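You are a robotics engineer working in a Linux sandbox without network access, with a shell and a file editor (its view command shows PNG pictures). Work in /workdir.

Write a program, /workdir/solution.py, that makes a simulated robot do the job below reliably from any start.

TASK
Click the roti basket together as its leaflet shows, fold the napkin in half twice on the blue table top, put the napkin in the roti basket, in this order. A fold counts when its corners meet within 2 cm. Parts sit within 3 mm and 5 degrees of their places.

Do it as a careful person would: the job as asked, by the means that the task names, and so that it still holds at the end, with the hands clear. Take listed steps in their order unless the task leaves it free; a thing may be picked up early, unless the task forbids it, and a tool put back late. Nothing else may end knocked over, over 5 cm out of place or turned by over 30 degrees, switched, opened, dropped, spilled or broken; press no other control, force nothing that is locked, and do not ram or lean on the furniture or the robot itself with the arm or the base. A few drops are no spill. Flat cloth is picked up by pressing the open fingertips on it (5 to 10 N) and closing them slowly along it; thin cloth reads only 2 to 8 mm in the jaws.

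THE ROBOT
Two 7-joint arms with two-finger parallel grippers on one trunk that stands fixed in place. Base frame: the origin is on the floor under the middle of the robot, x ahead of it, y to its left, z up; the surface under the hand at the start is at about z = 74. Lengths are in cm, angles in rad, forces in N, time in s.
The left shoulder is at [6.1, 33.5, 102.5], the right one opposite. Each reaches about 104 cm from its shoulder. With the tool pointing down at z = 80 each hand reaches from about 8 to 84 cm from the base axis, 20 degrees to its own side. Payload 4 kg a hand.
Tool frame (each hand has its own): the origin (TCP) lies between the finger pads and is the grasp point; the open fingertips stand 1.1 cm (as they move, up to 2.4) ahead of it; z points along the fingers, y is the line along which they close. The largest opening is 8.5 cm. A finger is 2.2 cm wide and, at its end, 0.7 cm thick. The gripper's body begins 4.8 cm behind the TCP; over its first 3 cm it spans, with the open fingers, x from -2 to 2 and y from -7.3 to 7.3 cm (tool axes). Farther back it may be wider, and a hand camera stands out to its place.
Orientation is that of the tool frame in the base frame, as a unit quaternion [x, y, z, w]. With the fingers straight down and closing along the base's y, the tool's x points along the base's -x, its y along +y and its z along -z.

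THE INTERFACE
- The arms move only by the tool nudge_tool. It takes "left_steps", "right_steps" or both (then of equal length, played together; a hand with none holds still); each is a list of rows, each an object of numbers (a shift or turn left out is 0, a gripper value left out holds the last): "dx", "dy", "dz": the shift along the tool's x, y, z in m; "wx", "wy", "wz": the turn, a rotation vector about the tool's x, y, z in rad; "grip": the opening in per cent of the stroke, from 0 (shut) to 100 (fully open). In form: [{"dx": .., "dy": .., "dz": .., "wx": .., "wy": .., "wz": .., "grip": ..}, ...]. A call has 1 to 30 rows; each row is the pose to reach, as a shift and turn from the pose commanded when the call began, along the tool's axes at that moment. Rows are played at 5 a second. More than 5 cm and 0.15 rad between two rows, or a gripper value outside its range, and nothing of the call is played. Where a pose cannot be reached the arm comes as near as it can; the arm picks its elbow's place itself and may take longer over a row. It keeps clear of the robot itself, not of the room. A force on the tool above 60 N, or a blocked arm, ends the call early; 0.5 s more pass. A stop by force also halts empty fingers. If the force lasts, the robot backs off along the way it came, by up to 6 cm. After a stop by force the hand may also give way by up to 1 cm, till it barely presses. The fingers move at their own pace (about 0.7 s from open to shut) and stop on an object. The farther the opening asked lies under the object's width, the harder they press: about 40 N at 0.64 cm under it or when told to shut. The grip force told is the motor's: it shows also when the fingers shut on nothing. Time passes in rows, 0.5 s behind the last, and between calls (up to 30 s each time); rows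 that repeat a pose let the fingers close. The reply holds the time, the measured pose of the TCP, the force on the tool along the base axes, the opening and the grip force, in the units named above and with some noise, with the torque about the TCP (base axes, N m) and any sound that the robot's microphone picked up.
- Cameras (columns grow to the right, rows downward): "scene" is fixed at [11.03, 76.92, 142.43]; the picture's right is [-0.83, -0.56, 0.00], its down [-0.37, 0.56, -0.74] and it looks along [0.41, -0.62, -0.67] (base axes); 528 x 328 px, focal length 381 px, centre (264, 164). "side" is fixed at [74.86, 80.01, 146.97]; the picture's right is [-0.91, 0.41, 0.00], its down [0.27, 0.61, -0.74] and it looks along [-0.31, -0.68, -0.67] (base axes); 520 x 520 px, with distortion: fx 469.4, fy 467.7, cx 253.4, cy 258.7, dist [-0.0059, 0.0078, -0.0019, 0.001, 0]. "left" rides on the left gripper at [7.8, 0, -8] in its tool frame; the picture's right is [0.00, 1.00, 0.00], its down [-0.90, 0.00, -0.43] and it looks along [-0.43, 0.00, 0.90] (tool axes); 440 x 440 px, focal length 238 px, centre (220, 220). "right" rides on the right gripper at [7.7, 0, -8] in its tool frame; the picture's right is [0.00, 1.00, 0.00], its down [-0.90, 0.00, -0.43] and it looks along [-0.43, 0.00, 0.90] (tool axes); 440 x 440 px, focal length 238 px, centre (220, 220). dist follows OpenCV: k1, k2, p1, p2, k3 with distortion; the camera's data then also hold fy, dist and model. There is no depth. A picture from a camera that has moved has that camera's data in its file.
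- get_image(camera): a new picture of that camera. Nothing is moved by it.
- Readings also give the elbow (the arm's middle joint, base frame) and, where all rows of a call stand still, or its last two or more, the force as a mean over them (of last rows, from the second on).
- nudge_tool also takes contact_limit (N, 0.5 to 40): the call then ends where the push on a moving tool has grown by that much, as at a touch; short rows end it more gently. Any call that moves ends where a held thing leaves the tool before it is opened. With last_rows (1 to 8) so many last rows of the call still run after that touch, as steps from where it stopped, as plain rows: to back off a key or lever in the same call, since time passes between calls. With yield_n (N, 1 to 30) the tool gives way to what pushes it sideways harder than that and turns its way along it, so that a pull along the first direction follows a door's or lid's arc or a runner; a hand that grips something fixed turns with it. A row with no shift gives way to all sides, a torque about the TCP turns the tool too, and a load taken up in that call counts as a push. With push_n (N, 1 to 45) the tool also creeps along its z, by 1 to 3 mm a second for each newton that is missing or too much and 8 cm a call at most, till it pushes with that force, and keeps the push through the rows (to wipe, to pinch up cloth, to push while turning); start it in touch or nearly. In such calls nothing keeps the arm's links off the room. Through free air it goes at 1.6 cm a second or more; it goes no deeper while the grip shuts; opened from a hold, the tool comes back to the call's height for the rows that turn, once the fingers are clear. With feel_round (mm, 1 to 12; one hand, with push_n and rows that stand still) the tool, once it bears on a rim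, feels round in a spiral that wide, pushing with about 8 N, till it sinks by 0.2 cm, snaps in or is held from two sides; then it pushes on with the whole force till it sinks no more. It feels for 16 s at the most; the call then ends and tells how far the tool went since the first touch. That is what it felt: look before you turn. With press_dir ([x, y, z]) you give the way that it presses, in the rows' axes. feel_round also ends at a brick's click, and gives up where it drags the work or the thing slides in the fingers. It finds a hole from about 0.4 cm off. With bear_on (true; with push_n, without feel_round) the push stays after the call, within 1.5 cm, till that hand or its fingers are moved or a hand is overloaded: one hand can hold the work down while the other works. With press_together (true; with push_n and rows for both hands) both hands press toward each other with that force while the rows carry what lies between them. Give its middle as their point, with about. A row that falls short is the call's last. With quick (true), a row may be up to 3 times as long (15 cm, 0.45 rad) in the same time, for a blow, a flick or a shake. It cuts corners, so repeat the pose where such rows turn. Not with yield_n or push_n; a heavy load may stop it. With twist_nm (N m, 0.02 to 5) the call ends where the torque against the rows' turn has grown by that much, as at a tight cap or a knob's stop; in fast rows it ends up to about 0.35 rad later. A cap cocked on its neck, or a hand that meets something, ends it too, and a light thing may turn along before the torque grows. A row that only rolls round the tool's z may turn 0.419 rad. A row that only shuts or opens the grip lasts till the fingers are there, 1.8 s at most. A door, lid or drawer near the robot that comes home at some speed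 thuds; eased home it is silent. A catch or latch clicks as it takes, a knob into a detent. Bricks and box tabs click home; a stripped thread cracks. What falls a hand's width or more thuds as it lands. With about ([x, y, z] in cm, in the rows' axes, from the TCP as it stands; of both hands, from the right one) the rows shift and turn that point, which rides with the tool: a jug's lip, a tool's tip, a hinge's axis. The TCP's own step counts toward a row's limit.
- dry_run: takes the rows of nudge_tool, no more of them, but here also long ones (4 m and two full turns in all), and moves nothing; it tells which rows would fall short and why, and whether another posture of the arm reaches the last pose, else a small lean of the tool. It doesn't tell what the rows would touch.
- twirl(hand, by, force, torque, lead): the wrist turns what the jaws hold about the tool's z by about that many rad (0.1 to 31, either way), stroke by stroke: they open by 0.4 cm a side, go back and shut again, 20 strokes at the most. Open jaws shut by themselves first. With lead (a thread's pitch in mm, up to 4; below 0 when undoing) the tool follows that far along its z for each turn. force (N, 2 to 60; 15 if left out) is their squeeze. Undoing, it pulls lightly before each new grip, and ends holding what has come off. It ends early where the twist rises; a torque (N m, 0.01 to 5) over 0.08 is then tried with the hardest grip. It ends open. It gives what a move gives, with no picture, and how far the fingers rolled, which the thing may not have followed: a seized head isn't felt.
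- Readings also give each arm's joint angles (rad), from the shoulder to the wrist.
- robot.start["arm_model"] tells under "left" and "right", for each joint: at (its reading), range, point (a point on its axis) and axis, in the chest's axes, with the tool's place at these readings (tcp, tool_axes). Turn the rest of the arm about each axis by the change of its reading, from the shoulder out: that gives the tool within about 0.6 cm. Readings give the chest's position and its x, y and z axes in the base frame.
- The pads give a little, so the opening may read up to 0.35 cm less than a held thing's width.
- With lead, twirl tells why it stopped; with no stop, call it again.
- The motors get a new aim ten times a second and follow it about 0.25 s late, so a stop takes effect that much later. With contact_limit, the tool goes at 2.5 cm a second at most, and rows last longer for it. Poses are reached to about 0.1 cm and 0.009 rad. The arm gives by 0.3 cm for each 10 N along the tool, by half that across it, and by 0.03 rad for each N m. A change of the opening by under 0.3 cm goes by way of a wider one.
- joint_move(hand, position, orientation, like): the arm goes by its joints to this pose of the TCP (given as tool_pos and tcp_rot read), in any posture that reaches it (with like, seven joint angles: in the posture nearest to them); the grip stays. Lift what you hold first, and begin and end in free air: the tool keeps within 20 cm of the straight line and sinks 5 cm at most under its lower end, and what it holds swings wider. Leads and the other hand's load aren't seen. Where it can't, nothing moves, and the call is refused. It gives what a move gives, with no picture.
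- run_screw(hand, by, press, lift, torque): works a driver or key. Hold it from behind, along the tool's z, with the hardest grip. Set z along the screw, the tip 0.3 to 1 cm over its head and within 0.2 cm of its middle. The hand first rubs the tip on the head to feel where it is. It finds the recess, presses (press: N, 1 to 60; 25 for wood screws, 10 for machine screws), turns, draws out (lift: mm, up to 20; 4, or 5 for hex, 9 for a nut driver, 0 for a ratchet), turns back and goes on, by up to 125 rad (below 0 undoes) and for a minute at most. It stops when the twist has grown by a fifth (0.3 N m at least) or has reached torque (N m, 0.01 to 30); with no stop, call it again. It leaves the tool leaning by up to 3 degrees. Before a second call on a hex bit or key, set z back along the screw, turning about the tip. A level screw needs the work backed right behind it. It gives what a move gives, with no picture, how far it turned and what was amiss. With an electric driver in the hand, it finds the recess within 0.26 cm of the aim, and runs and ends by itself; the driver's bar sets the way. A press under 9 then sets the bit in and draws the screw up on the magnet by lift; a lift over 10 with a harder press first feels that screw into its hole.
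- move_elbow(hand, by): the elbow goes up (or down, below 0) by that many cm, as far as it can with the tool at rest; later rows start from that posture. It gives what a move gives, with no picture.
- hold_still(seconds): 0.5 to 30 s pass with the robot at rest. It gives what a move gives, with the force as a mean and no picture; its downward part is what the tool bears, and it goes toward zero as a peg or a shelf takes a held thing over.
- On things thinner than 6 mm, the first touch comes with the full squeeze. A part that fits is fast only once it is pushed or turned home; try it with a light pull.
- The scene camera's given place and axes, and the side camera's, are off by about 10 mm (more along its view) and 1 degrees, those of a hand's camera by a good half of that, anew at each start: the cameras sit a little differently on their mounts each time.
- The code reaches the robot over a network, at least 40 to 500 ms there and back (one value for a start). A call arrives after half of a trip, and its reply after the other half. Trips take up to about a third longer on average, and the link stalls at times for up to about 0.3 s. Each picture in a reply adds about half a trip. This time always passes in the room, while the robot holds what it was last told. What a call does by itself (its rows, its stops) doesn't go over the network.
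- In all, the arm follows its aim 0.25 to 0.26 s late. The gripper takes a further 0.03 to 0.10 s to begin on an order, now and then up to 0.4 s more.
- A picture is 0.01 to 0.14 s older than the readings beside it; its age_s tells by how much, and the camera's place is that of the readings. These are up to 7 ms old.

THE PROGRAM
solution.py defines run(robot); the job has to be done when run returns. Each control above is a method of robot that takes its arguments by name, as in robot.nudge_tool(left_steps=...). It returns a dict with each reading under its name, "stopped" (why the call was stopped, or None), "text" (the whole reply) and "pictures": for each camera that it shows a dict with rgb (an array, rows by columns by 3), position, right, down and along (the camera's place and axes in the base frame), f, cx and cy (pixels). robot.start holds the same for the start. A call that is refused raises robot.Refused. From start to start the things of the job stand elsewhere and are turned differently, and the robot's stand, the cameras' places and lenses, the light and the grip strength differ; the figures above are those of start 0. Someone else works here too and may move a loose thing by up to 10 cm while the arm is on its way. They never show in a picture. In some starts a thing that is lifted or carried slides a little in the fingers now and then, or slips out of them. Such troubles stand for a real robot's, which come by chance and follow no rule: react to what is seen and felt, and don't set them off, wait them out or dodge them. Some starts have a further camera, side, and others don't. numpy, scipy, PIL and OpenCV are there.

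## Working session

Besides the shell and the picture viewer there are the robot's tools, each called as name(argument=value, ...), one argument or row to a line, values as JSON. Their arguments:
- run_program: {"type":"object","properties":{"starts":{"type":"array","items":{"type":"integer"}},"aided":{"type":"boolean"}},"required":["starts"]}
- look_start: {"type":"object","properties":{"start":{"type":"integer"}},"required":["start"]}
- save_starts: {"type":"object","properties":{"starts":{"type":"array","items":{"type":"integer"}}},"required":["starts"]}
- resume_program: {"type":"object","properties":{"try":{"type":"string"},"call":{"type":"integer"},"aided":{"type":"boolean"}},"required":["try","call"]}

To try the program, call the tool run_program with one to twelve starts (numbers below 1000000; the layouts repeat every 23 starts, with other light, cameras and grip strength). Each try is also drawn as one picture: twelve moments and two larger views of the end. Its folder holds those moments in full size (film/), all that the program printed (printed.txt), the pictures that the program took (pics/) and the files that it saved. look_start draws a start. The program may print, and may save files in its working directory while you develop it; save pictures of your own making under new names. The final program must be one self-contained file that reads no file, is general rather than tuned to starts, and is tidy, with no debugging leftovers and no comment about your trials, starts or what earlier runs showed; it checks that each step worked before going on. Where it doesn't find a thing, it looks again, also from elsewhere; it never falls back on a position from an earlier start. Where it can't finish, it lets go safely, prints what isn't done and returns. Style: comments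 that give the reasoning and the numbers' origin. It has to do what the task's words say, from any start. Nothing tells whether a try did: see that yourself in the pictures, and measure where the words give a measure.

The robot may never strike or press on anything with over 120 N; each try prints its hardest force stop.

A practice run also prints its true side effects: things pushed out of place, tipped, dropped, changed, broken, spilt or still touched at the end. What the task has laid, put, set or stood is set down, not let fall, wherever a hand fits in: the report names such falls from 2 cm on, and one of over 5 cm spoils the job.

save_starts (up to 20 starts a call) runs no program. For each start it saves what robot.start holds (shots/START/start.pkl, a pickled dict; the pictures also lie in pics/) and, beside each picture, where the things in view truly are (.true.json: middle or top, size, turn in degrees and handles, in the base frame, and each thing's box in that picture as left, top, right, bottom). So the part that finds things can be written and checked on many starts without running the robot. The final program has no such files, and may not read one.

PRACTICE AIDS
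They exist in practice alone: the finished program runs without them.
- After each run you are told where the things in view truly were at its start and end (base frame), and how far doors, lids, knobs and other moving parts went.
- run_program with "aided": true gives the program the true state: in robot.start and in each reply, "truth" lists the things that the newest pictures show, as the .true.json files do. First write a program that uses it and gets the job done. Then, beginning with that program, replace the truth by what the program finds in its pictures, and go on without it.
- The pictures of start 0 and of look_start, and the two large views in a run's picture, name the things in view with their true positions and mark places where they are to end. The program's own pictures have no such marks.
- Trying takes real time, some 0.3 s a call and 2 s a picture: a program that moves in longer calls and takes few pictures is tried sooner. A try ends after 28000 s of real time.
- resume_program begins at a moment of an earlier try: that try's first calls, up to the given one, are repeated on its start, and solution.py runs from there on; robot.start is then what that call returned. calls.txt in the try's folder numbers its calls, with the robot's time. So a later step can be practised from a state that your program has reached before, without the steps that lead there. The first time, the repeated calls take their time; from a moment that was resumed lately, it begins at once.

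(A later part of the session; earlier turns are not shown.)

```bash
cd /workdir; cat p1_motion.py
```

```text
"""Clicks the roti basket together, folds the napkin twice and puts it in.

All measuring is done with the two hand cameras, after they have been calibrated
on the checked napkin. Things are found by their colours and measured by fitting
their outlines. Parts are aimed by sight and seated by touch; one that slips or
has been moved is looked for and taken again. Lengths are in cm, angles in
degrees and forces in N, unless a name or a comment says otherwise."""

import itertools
import time
from collections import namedtuple

import cv2
import numpy as np
from scipy.optimize import least_squares
from scipy.spatial.transform import Rotation

HANDS = ("left", "right")
UP = np.array([0.0, 0.0, 1.0])
TABLE = 74.0            # height of the table top, from the task sheet
TIP = 2.42              # nearly shut fingertips ahead of the TCP, by touch
STROKE = 8.53           # opening at grip 100
ROW_SHIFT = 4.5         # a row may shift 5 cm and turn 0.15 rad
ROW_TURN = 0.14
REACH = 72.0            # shoulder to wrist: 73.5 stretched, less a reserve
CAMERA = np.array([7.7, 0, -8])     # a hand's camera in the tool's frame,
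SIGHT = np.array([-0.43, 0, 0.9])   # and the way it looks
CRUISE = 91.0           # the open fingers then clear the basket's handles


class Trouble(Exception):
    """A step did not work."""


class Mishap(Trouble):
    """A thing is not where it was thought to be; a new look may mend that."""


# ------------------------------------------------------------------ geometry

def unit(v):
    return np.asarray(v, float) / np.linalg.norm(v)


def heading(degrees):
    a = np.radians(degrees)
    return np.array([np.cos(a), np.sin(a), 0.0])


def azimuth(v):
    return np.degrees(np.arctan2(v[1], v[0]))


def wrap(degrees, period=360.0):
    return (degrees + period / 2) % period - period / 2


def turn(axis, degrees):
    return Rotation.from_rotvec(unit(axis) * np.radians(degrees)).as_matrix()


def at_height(p, z):
    return np.array([p[0], p[1], z])


def down(side, lean=0.0, toward=None):
    """Tool axes with the fingers down and the camera on the azimuth `side`.

    The fingers then swing by `lean` degrees to the azimuth `toward`, which is
    the camera's side if left out."""
    x = heading(side)
    axes = np.column_stack([x, np.cross(-UP, x), -UP])
    way = x if toward is None else heading(toward)
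    return turn(np.cross(way, UP), lean) @ axes


class Pose:
    """A place `p` and axes `R`; a @ b is b, given in a's frame."""

    def __init__(self, p, R):
        self.p, self.R = np.array(p, float), np.array(R, float)

    def __matmul__(self, other):
        return Pose(self.point(other.p), self.R @ other.R)

    def point(self, local):
        return self.p + np.asarray(local, float) @ self.R.T

    def local(self, point):
        return (np.asarray(point, float) - self.p) @ self.R

    def inverse(self):
        return Pose(-self.p @ self.R, self.R.T)

    def shifted(self, by):
        return Pose(self.p + by, self.R)

    def backed(self, cm):
        return self.shifted(-cm * self.R[:, 2])

    @property
    def yaw(self):
        return azimuth(self.R[:, 0])


class Rough(Pose):
    """The pose of a part that has fallen; it is known to a few mm only."""


def flat(x, y, yaw, z=TABLE):
    return Pose([x, y, z], turn(UP, yaw))


def tip_ahead(opening):
    """The fingertips draw back as the fingers open (measured by touch)."""
    return np.interp(opening, [1.7, 3.0, 5.1, 7.3, STROKE], [TIP, 2.35, 2.06, 1.54, 1.08])


def tips_at(point, axes):
    return Pose(point, axes).backed(TIP)


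def between(a, b, step=ROW_SHIFT, extra_turns=0, rows=1):
    """Poses on the straight way from a to b. The tool's z swings the short
    way; the roll about it can take whole turns more or less."""
    normal = np.cross(a.R[:, 2], b.R[:, 2])
    sine = np.linalg.norm(normal)
    swing = normal / max(sine, 1e-9) * np.arctan2(sine, a.R[:, 2] @ b.R[:, 2])
    swung = Rotation.from_rotvec(swing).as_matrix() @ a.R
    roll = Rotation.from_matrix(swung.T @ b.R).as_rotvec()[2]
    roll += 2 * np.pi * extra_turns
    count = max(rows, np.linalg.norm(b.p - a.p) / step,
                np.hypot(np.linalg.norm(swing), roll) / ROW_TURN)
    count = int(np.ceil(count))
    return [Pose(a.p + (b.p - a.p) * f,
                 Rotation.from_rotvec(swing * f).as_matrix() @ a.R
                 @ Rotation.from_rotvec([0, 0, roll * f]).as_matrix())
            for f in np.arange(1, count + 1) / count]


# ---------------------------------------------------------------------- arms

class Arms:
    """Moves the hands to poses in the base frame."""

    def __init__(self, robot):
        self.robot = robot
        self.reply = robot.start
        self.snaps = 0      # how many times a part was heard to snap in
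        self.aim = {hand: self.pose(hand) for hand in HANDS}
        self.shoulder, self.roll_sign = {}, {}
        for hand in HANDS:
            model = robot.start["arm_model"][hand]
            joint = np.array(model["point"])
            self.shoulder[hand] = joint[1] + robot.start["chest position"]
            self.upper_arm = np.linalg.norm(joint[3] - joint[1])
            self.forearm = np.linalg.norm(joint[5] - joint[3])
            self.hand_length = np.linalg.norm(model["tcp"] - joint[5])
            # The right arm counts its last joint the other way round.
            self.roll_sign[hand] = np.sign(np.dot(model["axis"][6], -UP))

    def pose(self, hand):
        axes = Rotation.from_quat(self.reply[hand + "_tcp_rot"]).as_matrix()
        return Pose(self.reply[hand + "_tool_pos"], axes)

    def opening(self, hand):
        return self.reply[hand + "_opening"]

    def posture(self, hand, pose):
        """Shoulder-to-wrist distance, wrist bend and wrist roll (degrees) of
        the arm at this pose, with the elbow straight up."""
        wrist = pose.backed(self.hand_length).p
        span = np.linalg.norm(wrist - self.shoulder[hand])
        along = (wrist - self.shoulder[hand]) / span
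        a, b = self.upper_arm, self.forearm
        d = np.clip(span, a - b + 0.1, a + b - 0.1)
        foot = (a * a - b * b + d * d) / (2 * d)
        rise = unit(UP - along * along[2]) * np.sqrt(a * a - foot * foot)
        fore = unit((d - foot) * along - rise) @ pose.R
        return span, np.degrees(np.arccos(fore[2])), -azimuth(fore)

    def strain(self, hand, pose):
        """Near 0 for an easy pose, over 1 for one at the arm's limits."""
        span, bend, roll = self.posture(hand, pose)
        # The elbow folds to 24 cm, the wrist bends 117 and rolls 175 degrees;
        # past 150 the arm swings its elbow far out to spare the wrist.
        # A nearly straight wrist has to spin fast for a small move.
        return max((span - REACH + 6) / 6, (31 - span) / 5, (bend - 102) / 12,
                   (25 - bend) / 18, (abs(roll) - 110) / 45, 0.0)

    def unwind(self, hand, pose):
        """Goes by the joints to a pose in free air, ending elbow up."""
        span, bend, roll = self.posture(hand, pose)
        way = azimuth(pose.backed(self.hand_length).p - self.shoulder[hand])
        sign = self.roll_sign[hand]
        like = np.radians([-sign * way, 35, 0, 75, 0, bend, sign * roll])
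        self.reply = self.robot.joint_move(
            hand=hand, position=pose.p.tolist(), like=like.tolist(),
            orientation=Rotation.from_matrix(pose.R).as_quat().tolist())
        self.aim[hand] = self.pose(hand)

    def route(self, hand, goals, step=ROW_SHIFT):
        """Poses through the goals, rolling the way that the wrist can go."""
        here = self.pose(hand)
        joint = self.reply[hand + "_joint angles"][6] * self.roll_sign[hand]
        roll = np.degrees(joint)
        roll += wrap(self.posture(hand, here)[2] - roll)
        poses = []
        for goal in goals:
            for pose in between(here, goal):
                roll += wrap(self.posture(hand, pose)[2] - roll)
            # A little overwinding is better than a whole turn on a short way.
            turns = -round(roll / 360) if abs(roll) > 190 else 0
            poses += between(here, goal, step, turns)
            here, roll = goal, roll + 360 * turns
        return poses

    def nudge(self, **arguments):
        self.reply = self.robot.nudge_tool(**arguments)
        self.aim = {hand: self.pose(hand) for hand in HANDS}
        self.snaps += any("heard" in line and "snap" in line
                          for line in self.reply["text"].splitlines())

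    def play(self, paths, grip=None, **options):
        """Runs the hands through lists of poses of equal length. Returns
        whether they got to the end."""
        count = len(next(iter(paths.values())))
        done = 0
        while done < count:
            # 21 rows turn less than half a turn, so no rotation vector flips.
            batch = min(21, count - done)
            starts = {hand: self.aim[hand] for hand in paths}
            lead = max(len(between(starts[h], paths[h][done])) for h in paths)
            if lead > 1:
                batch = 1
            steps, ends = {}, {}
            for hand, start in starts.items():
                poses = between(start, paths[hand][done], rows=lead)
                poses = (poses + paths[hand][done + 1:done + batch])[:21]
                steps[hand + "_steps"] = [self.row(start, pose, grip)
                                          for pose in poses]
                ends[hand] = poses[-1]
            self.nudge(**steps, **options)
            if self.reply["stopped"] or "out of reach" in self.reply["text"]:
                return False
            # Rows count from the commanded pose, which each move misses anew
            # by about 0.05 cm. So the readings correct it only by a quarter.
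            for hand, end in ends.items():
                told = self.pose(hand)
                if np.linalg.norm(told.p - end.p) < 0.25 and "push_n" not in options:
                    self.aim[hand] = between(end, told, rows=4)[0]
            done += batch if lead <= 21 else 0
        return True

    @staticmethod
    def row(start, pose, grip):
        step = start.inverse() @ pose
        numbers = [*step.p / 100, *Rotation.from_matrix(step.R).as_rotvec()]
        row = dict(zip(("dx", "dy", "dz", "wx", "wy", "wz"), map(float, numbers)))
        if grip is not None:
            row["grip"] = float(min(100, 100 * grip / STROKE))
        return row

    def move(self, hand, *goals, step=ROW_SHIFT, **options):
        return self.play({hand: self.route(hand, goals, step)}, **options)

    def move_both(self, goals, step=ROW_SHIFT, **options):
        """Straight to the goals, all hands in the same time."""
        rows = max(len(between(self.pose(h), g, step)) for h, g in goals.items())
        return self.play({h: between(self.pose(h), g, step, rows=rows)
                          for h, g in goals.items()}, **options)

    def grip(self, hands, opening):
        row = {"grip": float(min(100, 100 * opening / STROKE))}
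        aim = self.aim
        self.nudge(**{hand + "_steps": [row] for hand in hands})
        if not self.reply["stopped"]:
            self.aim = aim

    def go(self, hand, *goals, **options):
        """A move through free air, which has to succeed."""
        if not self.move(hand, *goals, **options):
            self.fail(hand)

    def fail(self, hand):
        why = self.reply["stopped"] or "the pose is out of reach"
        if "left the tool" in why:
            raise Mishap("it slipped out of the fingers")
        raise Trouble(f"the {hand} hand did not get there: {why}")

    def let_go(self, hand, gape):
        self.grip([hand], gape)
        self.go(hand, self.pose(hand).backed(4.5), step=1.5)

    def put_down(self, hand):
        """Lowers whatever the hand may still hold till it touches, and lets go."""
        if self.opening(hand) < STROKE - 0.5:
            if self.reply[hand + "_grasp_force"] > 10 and self.opening(hand) > 0.1:
                tool = self.pose(hand)
                self.move(hand, Pose(at_height(tool.p, TABLE), tool.R), step=0.4, contact_limit=2)
            self.let_go(hand, np.clip(self.opening(hand) + 1.2, 2.4, STROKE))

    def travel(self, hand, goal, grip=None):
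        """To a pose by way of the air above the things. The hand backs along
        its fingers, or rises and rights itself if that is easier on the arm."""
        def raised(pose):
            if pose.p[2] >= CRUISE:
                return pose
            return min(pose.backed((pose.p[2] - CRUISE) / pose.R[2, 2]),
                       Pose(at_height(pose.p, CRUISE), down(pose.yaw)),
                       key=lambda way: max(0.85, self.strain(hand, way)))

        there = self.move(hand, raised(self.pose(hand)), raised(goal), goal, grip=grip)
        if self.reply["stopped"]:
            self.fail(hand)
        # The arm may have drifted into a posture that doesn't reach the goal,
        # or flipped its shoulder over, whose first joint then soon runs out.
        if not there or self.reply[hand + "_joint angles"][1] < -0.4:
            self.go(hand, raised(self.pose(hand)))
            self.unwind(hand, raised(goal).backed(5))
            self.go(hand, goal, grip=grip)
```

```bash
cd /workdir; cat p5_cloth.py p6_main.py
```

```text
# --------------------------------------------------------------------- cloth

# The napkin is folded square to the robot: first toward it, then to its left.
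NEAR, LEFT = heading(180), heading(90)
DIAGONAL = unit(LEFT - NEAR)    # from the folded napkin's closed corner inward
SCOOP_LEAN = 10
INSET = 3.7     # how far inside the edges the hands pinch; nearer, the edge curls
BITE = 4.1      # cloth between the fingertips; under 3.8 cm it may not buckle


def polyline(knots, steps):
    """Points along straight lines through the knots, the first left out, with
    no number changing by more than its step."""
    knots = np.array(knots, float)
    return np.vstack([np.linspace(a, b, 2 + int(max(abs(b - a) / steps)))[1:]
                      for a, b in zip(knots, knots[1:])])


def cloth_points(view, middle, half, z):
    """The piece of cloth in the square about `middle`, as points on level z."""
    points = lattice(at_height(middle, z), half, 0.1)
    seen = view.sample(view.colour["tan"] + view.colour["pale"], points) > 0.5
    seen = cv2.morphologyEx(seen.astype(np.uint8), cv2.MORPH_OPEN, np.ones((3, 3)))
    # A plain pale thing next to the cloth has no orange checks near it.
    checks = (view.sample(view.colour["tan"], points) > 0.5).astype(np.uint8)
    near_checks = cv2.dilate(cv2.erode(checks, np.ones((3, 3))), np.ones((41, 41)))
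    points = points[largest_patch(seen & near_checks > 0)]
    if len(points) < 8000:
        raise Mishap("the napkin is not where it was")
    return points


def outermost(points, way):
    return points[np.argmax(points @ way)]


def chord(points, through, way):
    """Where the line through a point along `way` enters and leaves the cloth."""
    offsets = points - through
    strip = offsets[abs(offsets @ np.cross(way, UP)) < 1] @ way
    return through + np.outer(np.percentile(strip, (0.3, 99.7)), way)


def check_fold(points, size):
    """Where corners miss each other, a layer stands out and the cloth is larger
    than its `size` after a neat fold."""
    sides = np.sort(cv2.minAreaRect(points[:, :2].astype(np.float32))[1])
    print("SIDES", sides)  #DEV
    if abs(sides - size).max() > 2.5:
        raise Trouble("the napkin's corners do not meet")


def both_ends(middle, yaw, reaches):
    """The hands on a line with this heading, their cameras outward."""
    return {hand: tips_at(middle + reach * heading(yaw + side), down(yaw + side))
            for hand, side, reach in zip(HANDS, (0, 180), reaches)}


class Folding:
    """Folds the napkin and puts it in the basket. Limp cloth slips off when it
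    is held by its edges, so it is always held by a crease."""

    def __init__(self, scene):
        self.scene, self.arms = scene, scene.arms

    def together(self, hands, rows, **options):
        self.arms.nudge(**{hand + "_steps": rows for hand in hands}, **options)

    def hover(self, tools, width):
        """Brings the open fingertips to just over the cloth."""
        for height, step in ((5, ROW_SHIFT), (0.8, 1.5)):
            goals = {hand: tool.shifted(height * UP) for hand, tool in tools.items()}
            if not self.arms.move_both(goals, step, grip=width):
                self.arms.fail(" or the ".join(tools))

    def pinch(self, hands, width, force, drift=(0, 0, 0), ease=0.0):
        """Presses on the cloth and closes the fingers slowly along it. The tool
        shifts by `drift`, in its axes, for each cm that they close. From the
        opening `ease` on they stop pressing."""
        arms, here = self.arms, flat(0, 0, 0, 0)

        def closing(start, end):
            widths = np.r_[start, np.linspace(start, end, 2 + int((start - end) / 0.38)), end]
            # The fingers follow their orders about one row late.
            return [arms.row(here, here.shifted((start - was) * np.array(drift)), now)
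                    for was, now in zip(widths, widths[1:])]

        self.together(hands, [{}] * 8, push_n=force)
        self.together(hands, closing(width, ease), push_n=force)
        if ease:
            self.together(hands, [arms.row(here, here.backed(0.35), None)])
            self.together(hands, closing(ease, 0))
        # Shut by an order of its own, as cloth that shifts can end the rows early.
        self.together(hands, [{"grip": 0.0}, {}])
        self.check_hold(hands)

    def check_hold(self, hands):
        """A crease reads 0.15 cm or more in the fingers."""
        if any(self.arms.opening(hand) < 0.1 for hand in hands):
            raise Mishap("the fingers have no hold of the napkin")

    def carry(self, paths):
        if not self.arms.play(paths):
            self.arms.fail(" or the ".join(paths))
        self.check_hold(paths)

    def retried(self, take):
        """A pinch that comes up empty leaves the cloth lying, so it is tried
        again after a new look."""
        arms = self.arms
        for _ in range(3):
            try:
                return take()
            except Mishap as mishap:
                print(f"{mishap}; looking again")
                low = [hand for hand in HANDS if arms.pose(hand).p[2] < TABLE + 5]
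                if low:
                    arms.grip(low, BITE)
                    arms.move_both({hand: arms.pose(hand).shifted(6 * UP) for hand in low}, 1.5)
        raise Trouble("the napkin could not be picked up")

    def find_flat(self):
        """A view of the flat napkin, and its pose."""
        scene = self.scene
        middle = scene.loose[NAPKIN][0].p
        view = scene.look_down("right", middle, 36)
        scene.loose[NAPKIN] = [search(view, NAPKIN, middle, 11)[0][1]]
        return view, scene.loose[NAPKIN][0]

    def slide_nearer(self, square):
        """Draws the flat napkin 5 cm toward the robot under the fingertips."""
        arms, near_half = self.arms, square.p + 9 * NEAR
        for hand in HANDS[::-1]:
            arms.travel(hand, both_ends(near_half + 9 * UP, 90, (9, 9))[hand], BITE)
        self.hover(both_ends(near_half, 90, (9, 9)), BITE)
        self.together(HANDS, [{}] * 8, push_n=4)
        arms.move_both({hand: arms.pose(hand).shifted(5 * NEAR) for hand in HANDS}, 0.5, push_n=4)
        arms.move_both({hand: arms.pose(hand).shifted(6 * UP) for hand in HANDS}, 1.5)
        self.scene.loose[NAPKIN] = [square.shifted(5 * NEAR)]

    def middle_line(self):
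        """A view of the flat napkin, its middle, and the places for the left and
        the right hand. Its edges are not straight, so these are measured from
        the edges next to them."""
        scene = self.scene
        view, square = self.find_flat()
        # An edge that rides up on the leaflet is seen in the wrong place.
        others = [shape for shape in scene.loose if shape is not LEAFLET]
        if scene.clearance(square.point(NAPKIN.box), others) < 0.8:
            self.slide_nearer(square)
            view, square = self.find_flat()
        points = cloth_points(view, square.p, 18, square.p[2])
        yaw = wrap(square.yaw, 90)
        corners = [outermost(points, heading(yaw + way)) for way in (45, 135, 225, 315)]
        sides = np.linalg.norm(corners - np.roll(corners, 1, 0), axis=1)
        if abs(sides - 2 * NAPKIN.half[0]).max() > 2.5:
            raise Trouble("the napkin does not lie flat")
        middle, across = np.mean(corners, 0), heading(yaw + 90)
        ends = chord(points, middle, -across) - np.outer((INSET, -INSET), across)
        return view, middle, *(chord(points, end, heading(yaw)).mean(0) for end in ends)

    def check_unmoved(self, earlier):
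        """The checks round the right hand have to lie as in the earlier view."""
        view = self.scene.look("right")
        points = lattice(at_height(view.tool.p, TABLE + NAPKIN.rest), 7, 0.2)
        shown = np.all([each.sample(each.clear, points) > 0.99 for each in (earlier, view)], 0)
        then, now = (each.sample(each.colour["tan"], points)[shown] for each in (earlier, view))
        print("UNMOVED", shown.sum(), np.corrcoef(then, now)[0, 1])  #DEV
        if not np.corrcoef(then, now)[0, 1] > 0.4:
            raise Mishap("the napkin has been moved")

    def take_middle(self):
        """Pinches both ends of the middle line. Returns its middle, its heading
        and how far the hands are from the middle."""
        view, middle, left, right = self.middle_line()
        across = unit(left - right)
        reaches = np.array([(left - middle) @ across, (middle - right) @ across])
        middle, yaw = right + reaches[1] * across, azimuth(across)
        for hand in HANDS[::-1]:
            self.arms.travel(hand, both_ends(middle + 9 * UP, yaw, reaches)[hand], BITE)
        self.hover(both_ends(middle, yaw, reaches), BITE)
        self.check_unmoved(view)
        # Once the ridge stands, pressing fingers would only crumple it.
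        self.pinch(HANDS, BITE, 7, ease=2.3)
        return middle, yaw, reaches

    def fold_once(self, crease):
        """Both hands lift the middle line till the halves hang side by side,
        then draw them down flat, with the crease's middle at `crease`. The
        right hand keeps its hold; returns how far from the middle that is."""
        arms = self.arms
        middle, yaw, reaches = self.retried(self.take_middle)
        # Half the napkin hangs 13 cm from the fingers; 21 cm lays it out straight.
        hanging = at_height(crease - 21 * NEAR, middle[2] + 17)
        risen = at_height(middle + 0.77 * (hanging - middle), hanging[2])

        def draw(knots, steps):
            """Knots hold the crease's middle, its heading, and the hands' spread."""
            poses = [both_ends(knot[:3], knot[3], reaches + knot[4])
                     for knot in polyline(knots, steps)]
            self.carry({hand: [pose[hand] for pose in poses] for hand in HANDS})

        # The hands spread by 0.1 cm each, which keeps the crease taut with 2 to 4 N.
        draw([(*middle, yaw, -0.1), (*risen, 90, 0.1), (*hanging, 90, 0.1)], (1.2, 1.2, 1.2, 3, 1))
        # A hem that still swings would be tucked under as it meets the table.
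        arms.robot.hold_still(seconds=4)
        draw([(*hanging, 90, 0.1), (*crease[:2], middle[2] + 0.6, 90, 0.1)], 0.85)
        tool = arms.pose("left")
        arms.play({"left": [tool] * 3}, grip=2.1)
        arms.go("left", tool.shifted(3 * NEAR + 2.5 * UP), step=0.7)
        arms.go("left", tool.shifted(3 * NEAR + 10 * UP), step=2)
        middle = crease - 7.5 * NEAR
        view = self.scene.look_down("left", middle + 8 * LEFT, 36, alone=False)
        check_fold(cloth_points(view, middle, 20, TABLE + 0.2), (15.5, 30.5))
        self.scene.park("left")
        return reaches[1]

    def fold_again(self, crease, half):
        """The right hand takes its end of the crease in a half circle to the
        other end, round the far side. The half that it leads rolls over in a
        cone, so both layers stay held."""
        arms, hand = self.arms, "right"

        def on_circle(angle, z):
            # The crease rises from the table by about 1.6 cm with no more length.
            radius = np.sqrt(half ** 2 - max(0, z - 1.6) ** 2)
            return tips_at(crease + radius * heading(angle - 90) + z * UP, down(angle - 90))

        def left_edge():
            """How far the cloth reaches to the left, near its free corners."""
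            points = crease + spread(np.arange(7.5, 9.6, 0.1), np.arange(12, 17.5, 0.05), 0.15)
            view = self.scene.look(hand)
            return 12 + 5.5 * (1 - view.sample(view.colour["blue"], points).mean())

        knots = [(0, 0.7), (15, 4), (45, 6), (135, 6), (163, 4)]
        self.carry({hand: [on_circle(*knot) for knot in polyline(knots, (6, 1.5))]})
        lower = left_edge()
        # The inner layer runs ahead of the hand, by 1 to 2 cm. So the hand
        # goes on only till that layer shows beyond the edge of the lower half.
        for angle in np.arange(175.5, 179.6, 1):
            end = on_circle(angle, 1.6)
            self.carry({hand: arms.route(hand, [end], 1.2)})
            beyond = left_edge() - lower
            print("EDGE", angle, round(beyond, 2), round(lower, 2))  #DEV
            if beyond > 0.33:
                break

        def beside(near, z):
            return end.shifted(near * NEAR + (z - 1.6) * UP)

        arms.play({hand: [end] * 2}, grip=1.5)
        arms.go(hand, beside(0.5, 3), beside(1, 6), step=0.8)
        # The pinched ridge stands up and holds the top layer back. Shut fingers
        # press it over and draw it a little toward the robot.
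        arms.go(hand, beside(-1, 5), grip=0)
        arms.go(hand, beside(-0.5, 2.5), beside(1.3, 1.0), step=0.6)
        arms.nudge(right_steps=[{}] * 8, push_n=3)
        arms.move(hand, arms.pose(hand).shifted(1.2 * NEAR), step=0.21, push_n=2)
        arms.go(hand, arms.pose(hand).shifted(6 * UP), step=1.5)

    def find_folded(self):
        middle = self.scene.loose[NAPKIN][0].p
        return cloth_points(self.scene.look_down("right", middle, 28), middle, 14, TABLE + 0.4)

    def fold(self, crease):
        self.fold_again(crease, self.fold_once(crease))
        self.scene.loose[NAPKIN] = [flat(*(crease + 7 * (LEFT - NEAR))[:2], 0)]
        check_fold(self.find_folded(), (16, 16))

    def scoop(self):
        """Takes all layers by the closed corner. One finger pins them, while the
        other one, which is lower, comes in along the table from 1 cm outside.
        Returns the place that it lifts them from."""
        inward, lean = DIAGONAL, SCOOP_LEAN
        corner = outermost(self.find_folded(), -inward)
        axes = down(azimuth(inward) - 90, lean, azimuth(inward))
        sine, cosine = np.sin(np.radians(lean)), np.cos(np.radians(lean))
        width, across = (BITE + 1) / cosine, cosine * inward + sine * UP
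        tips = at_height(corner - inward, TABLE + 0.7 * sine) + width / 2 * across
        drift = (0, (cosine ** 2 - 0.5) * (across @ axes[:, 1]), 0.1)
        tool = Pose(tips, axes).backed(tip_ahead(width))
        self.arms.travel("right", tool.shifted(7 * UP), width)
        self.hover({"right": tool.shifted(0.4 * UP)}, width)
        self.pinch(["right"], width, 6, drift)
        start = at_height(self.arms.pose("right").point([0, 0, TIP]), TABLE)
        lifted = tips_at(start - inward + 2.5 * UP, axes)
        self.carry({"right": self.arms.route("right", [lifted], 1.2)})
        return start

    def put_in(self):
        """Draws the napkin by its closed corner over the rim. The layers would
        fan out if it hung free or went round a bend, so it trails straight
        behind the hand. It comes in askew to fit in the basket, with the side
        of the first crease ahead, on which the rim can't catch a layer."""
        arms, scene, hand = self.arms, self.scene, "right"
        scene.locate_basket(scene.look_down(hand, scene.basket.p, 30))
        start = self.retried(self.scoop)
        trail = 58 + wrap(scene.basket.yaw, 180)
        # How far before the basket's middle, how high, and the fingers' lean.
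        # 11 cm up, the cloth clears the trim and its end still drags. Fingers
        # that point ahead bend it less, so that the layers creep less.
        profile = np.array([(-7.2, 3.7, -15), (-3.7, 6.3, -30), (0, 8.6, -50), (4, 11, -50)])

        def tool(point, z, lean, trail=trail):
            return tips_at(at_height(point, TABLE + z), down(trail - 90, lean, trail))

        def before(cm):
            return scene.basket.p + cm * heading(trail) + 0.5 * heading(trail + 90)

        def on_way(cm):
            return tool(before(cm), *(np.interp(cm, profile[:, 0], each) for each in profile.T[1:]))

        halfway = tool((start + before(18)) / 2, 8, -20, (azimuth(DIAGONAL) + 2 * trail) / 3)
        self.carry({hand: arms.route(hand, [halfway, on_way(18)], 1.2)})
        # It goes over the rim in short moves, after each of which it comes to rest.
        for cm in (14, 10, 8, 6, 4, 2, 0, -2, -3.7, -7.2):
            self.carry({hand: arms.route(hand, [on_way(cm)] * 2, 0.7)})
        arms.play({hand: [on_way(cm)] * 2}, grip=2.5)
        arms.go(hand, on_way(cm).backed(3), tool(before(-3), 16, 0), step=1)
        self.check_inside()

    def check_inside(self):
        """The napkin's orange checks, some 50 cm2, have to show inside the rim
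        and nowhere round it."""
        scene = self.scene
        view = scene.look_down("right", scene.basket.p, 30)
        points = lattice(at_height(scene.basket.p, TABLE + 2), 20, 0.2)
        checks = (view.sample(view.colour["tan"], points) > 0.5).astype(np.uint8)
        area = 0.04 * cv2.morphologyEx(checks, cv2.MORPH_OPEN, np.ones((3, 3)))
        off = abs(scene.basket.local(points)[..., :2]).max(-1)
        print("INSIDE", area[off < 10].sum(), area[(12 < off) & (off < 18)].sum())  #DEV
        if area[off < 10].sum() < 20 or area[(12 < off) & (off < 18)].sum() > 3:
            raise Trouble("the napkin does not lie inside the basket")


# ----------------------------------------------------------------------- job

BASKET_YAW = 40


def places(scene):
    """Where the middle of the napkin's first crease is to lie: near the table's
    edge and clear of the holder. And the basket's place: beside the flat
    napkin, in line with the way that the folded one is drawn."""
    napkin = scene.loose[NAPKIN][0]
    x = max(39, scene.near_edge + 6.5)
    y = min(8 - 0.8 * (x - 39), scene.loose[HOLDER][0].p[1] - 19)
    basket_y = min(y - 34, napkin.point(NAPKIN.box)[:, 1].min() - 16)
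    return np.array([x, y, TABLE]), flat(x + 0.34 * (y - basket_y), basket_y, BASKET_YAW)


def withdraw(scene):
    """Sets down whatever the hands hold, and takes them clear."""
    arms = scene.arms
    for hand in HANDS:
        try:
            arms.put_down(hand)
            if scene.right_end is not None:
                scene.park(hand)
        except (Trouble, arms.robot.Refused) as trouble:
            print(trouble)


def run(robot):
    scene = Scene(Arms(robot))
    assembly, folding = Assembly(scene), Folding(scene)
    steps = [("finding the things", scene.first_look),
             ("the grids", lambda: assembly.install(GRIDS)),
             ("the trims", lambda: assembly.install(TRIMS)),
             ("setting the basket ready", lambda: assembly.move_basket(places(scene)[1])),
             ("the handles", lambda: assembly.install(HANDLES)),
             ("folding the napkin", lambda: folding.fold(places(scene)[0])),
             ("putting the napkin in the basket", folding.put_in)]
    try:
        while steps:
            steps[0][1]()
            steps.pop(0)
    except Exception as trouble:    # whatever it is, the hands have to let go safely
        print(f"Stopped: {trouble}. Not done: {', '.join(name for name, _ in steps)}.")
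    withdraw(scene)
```

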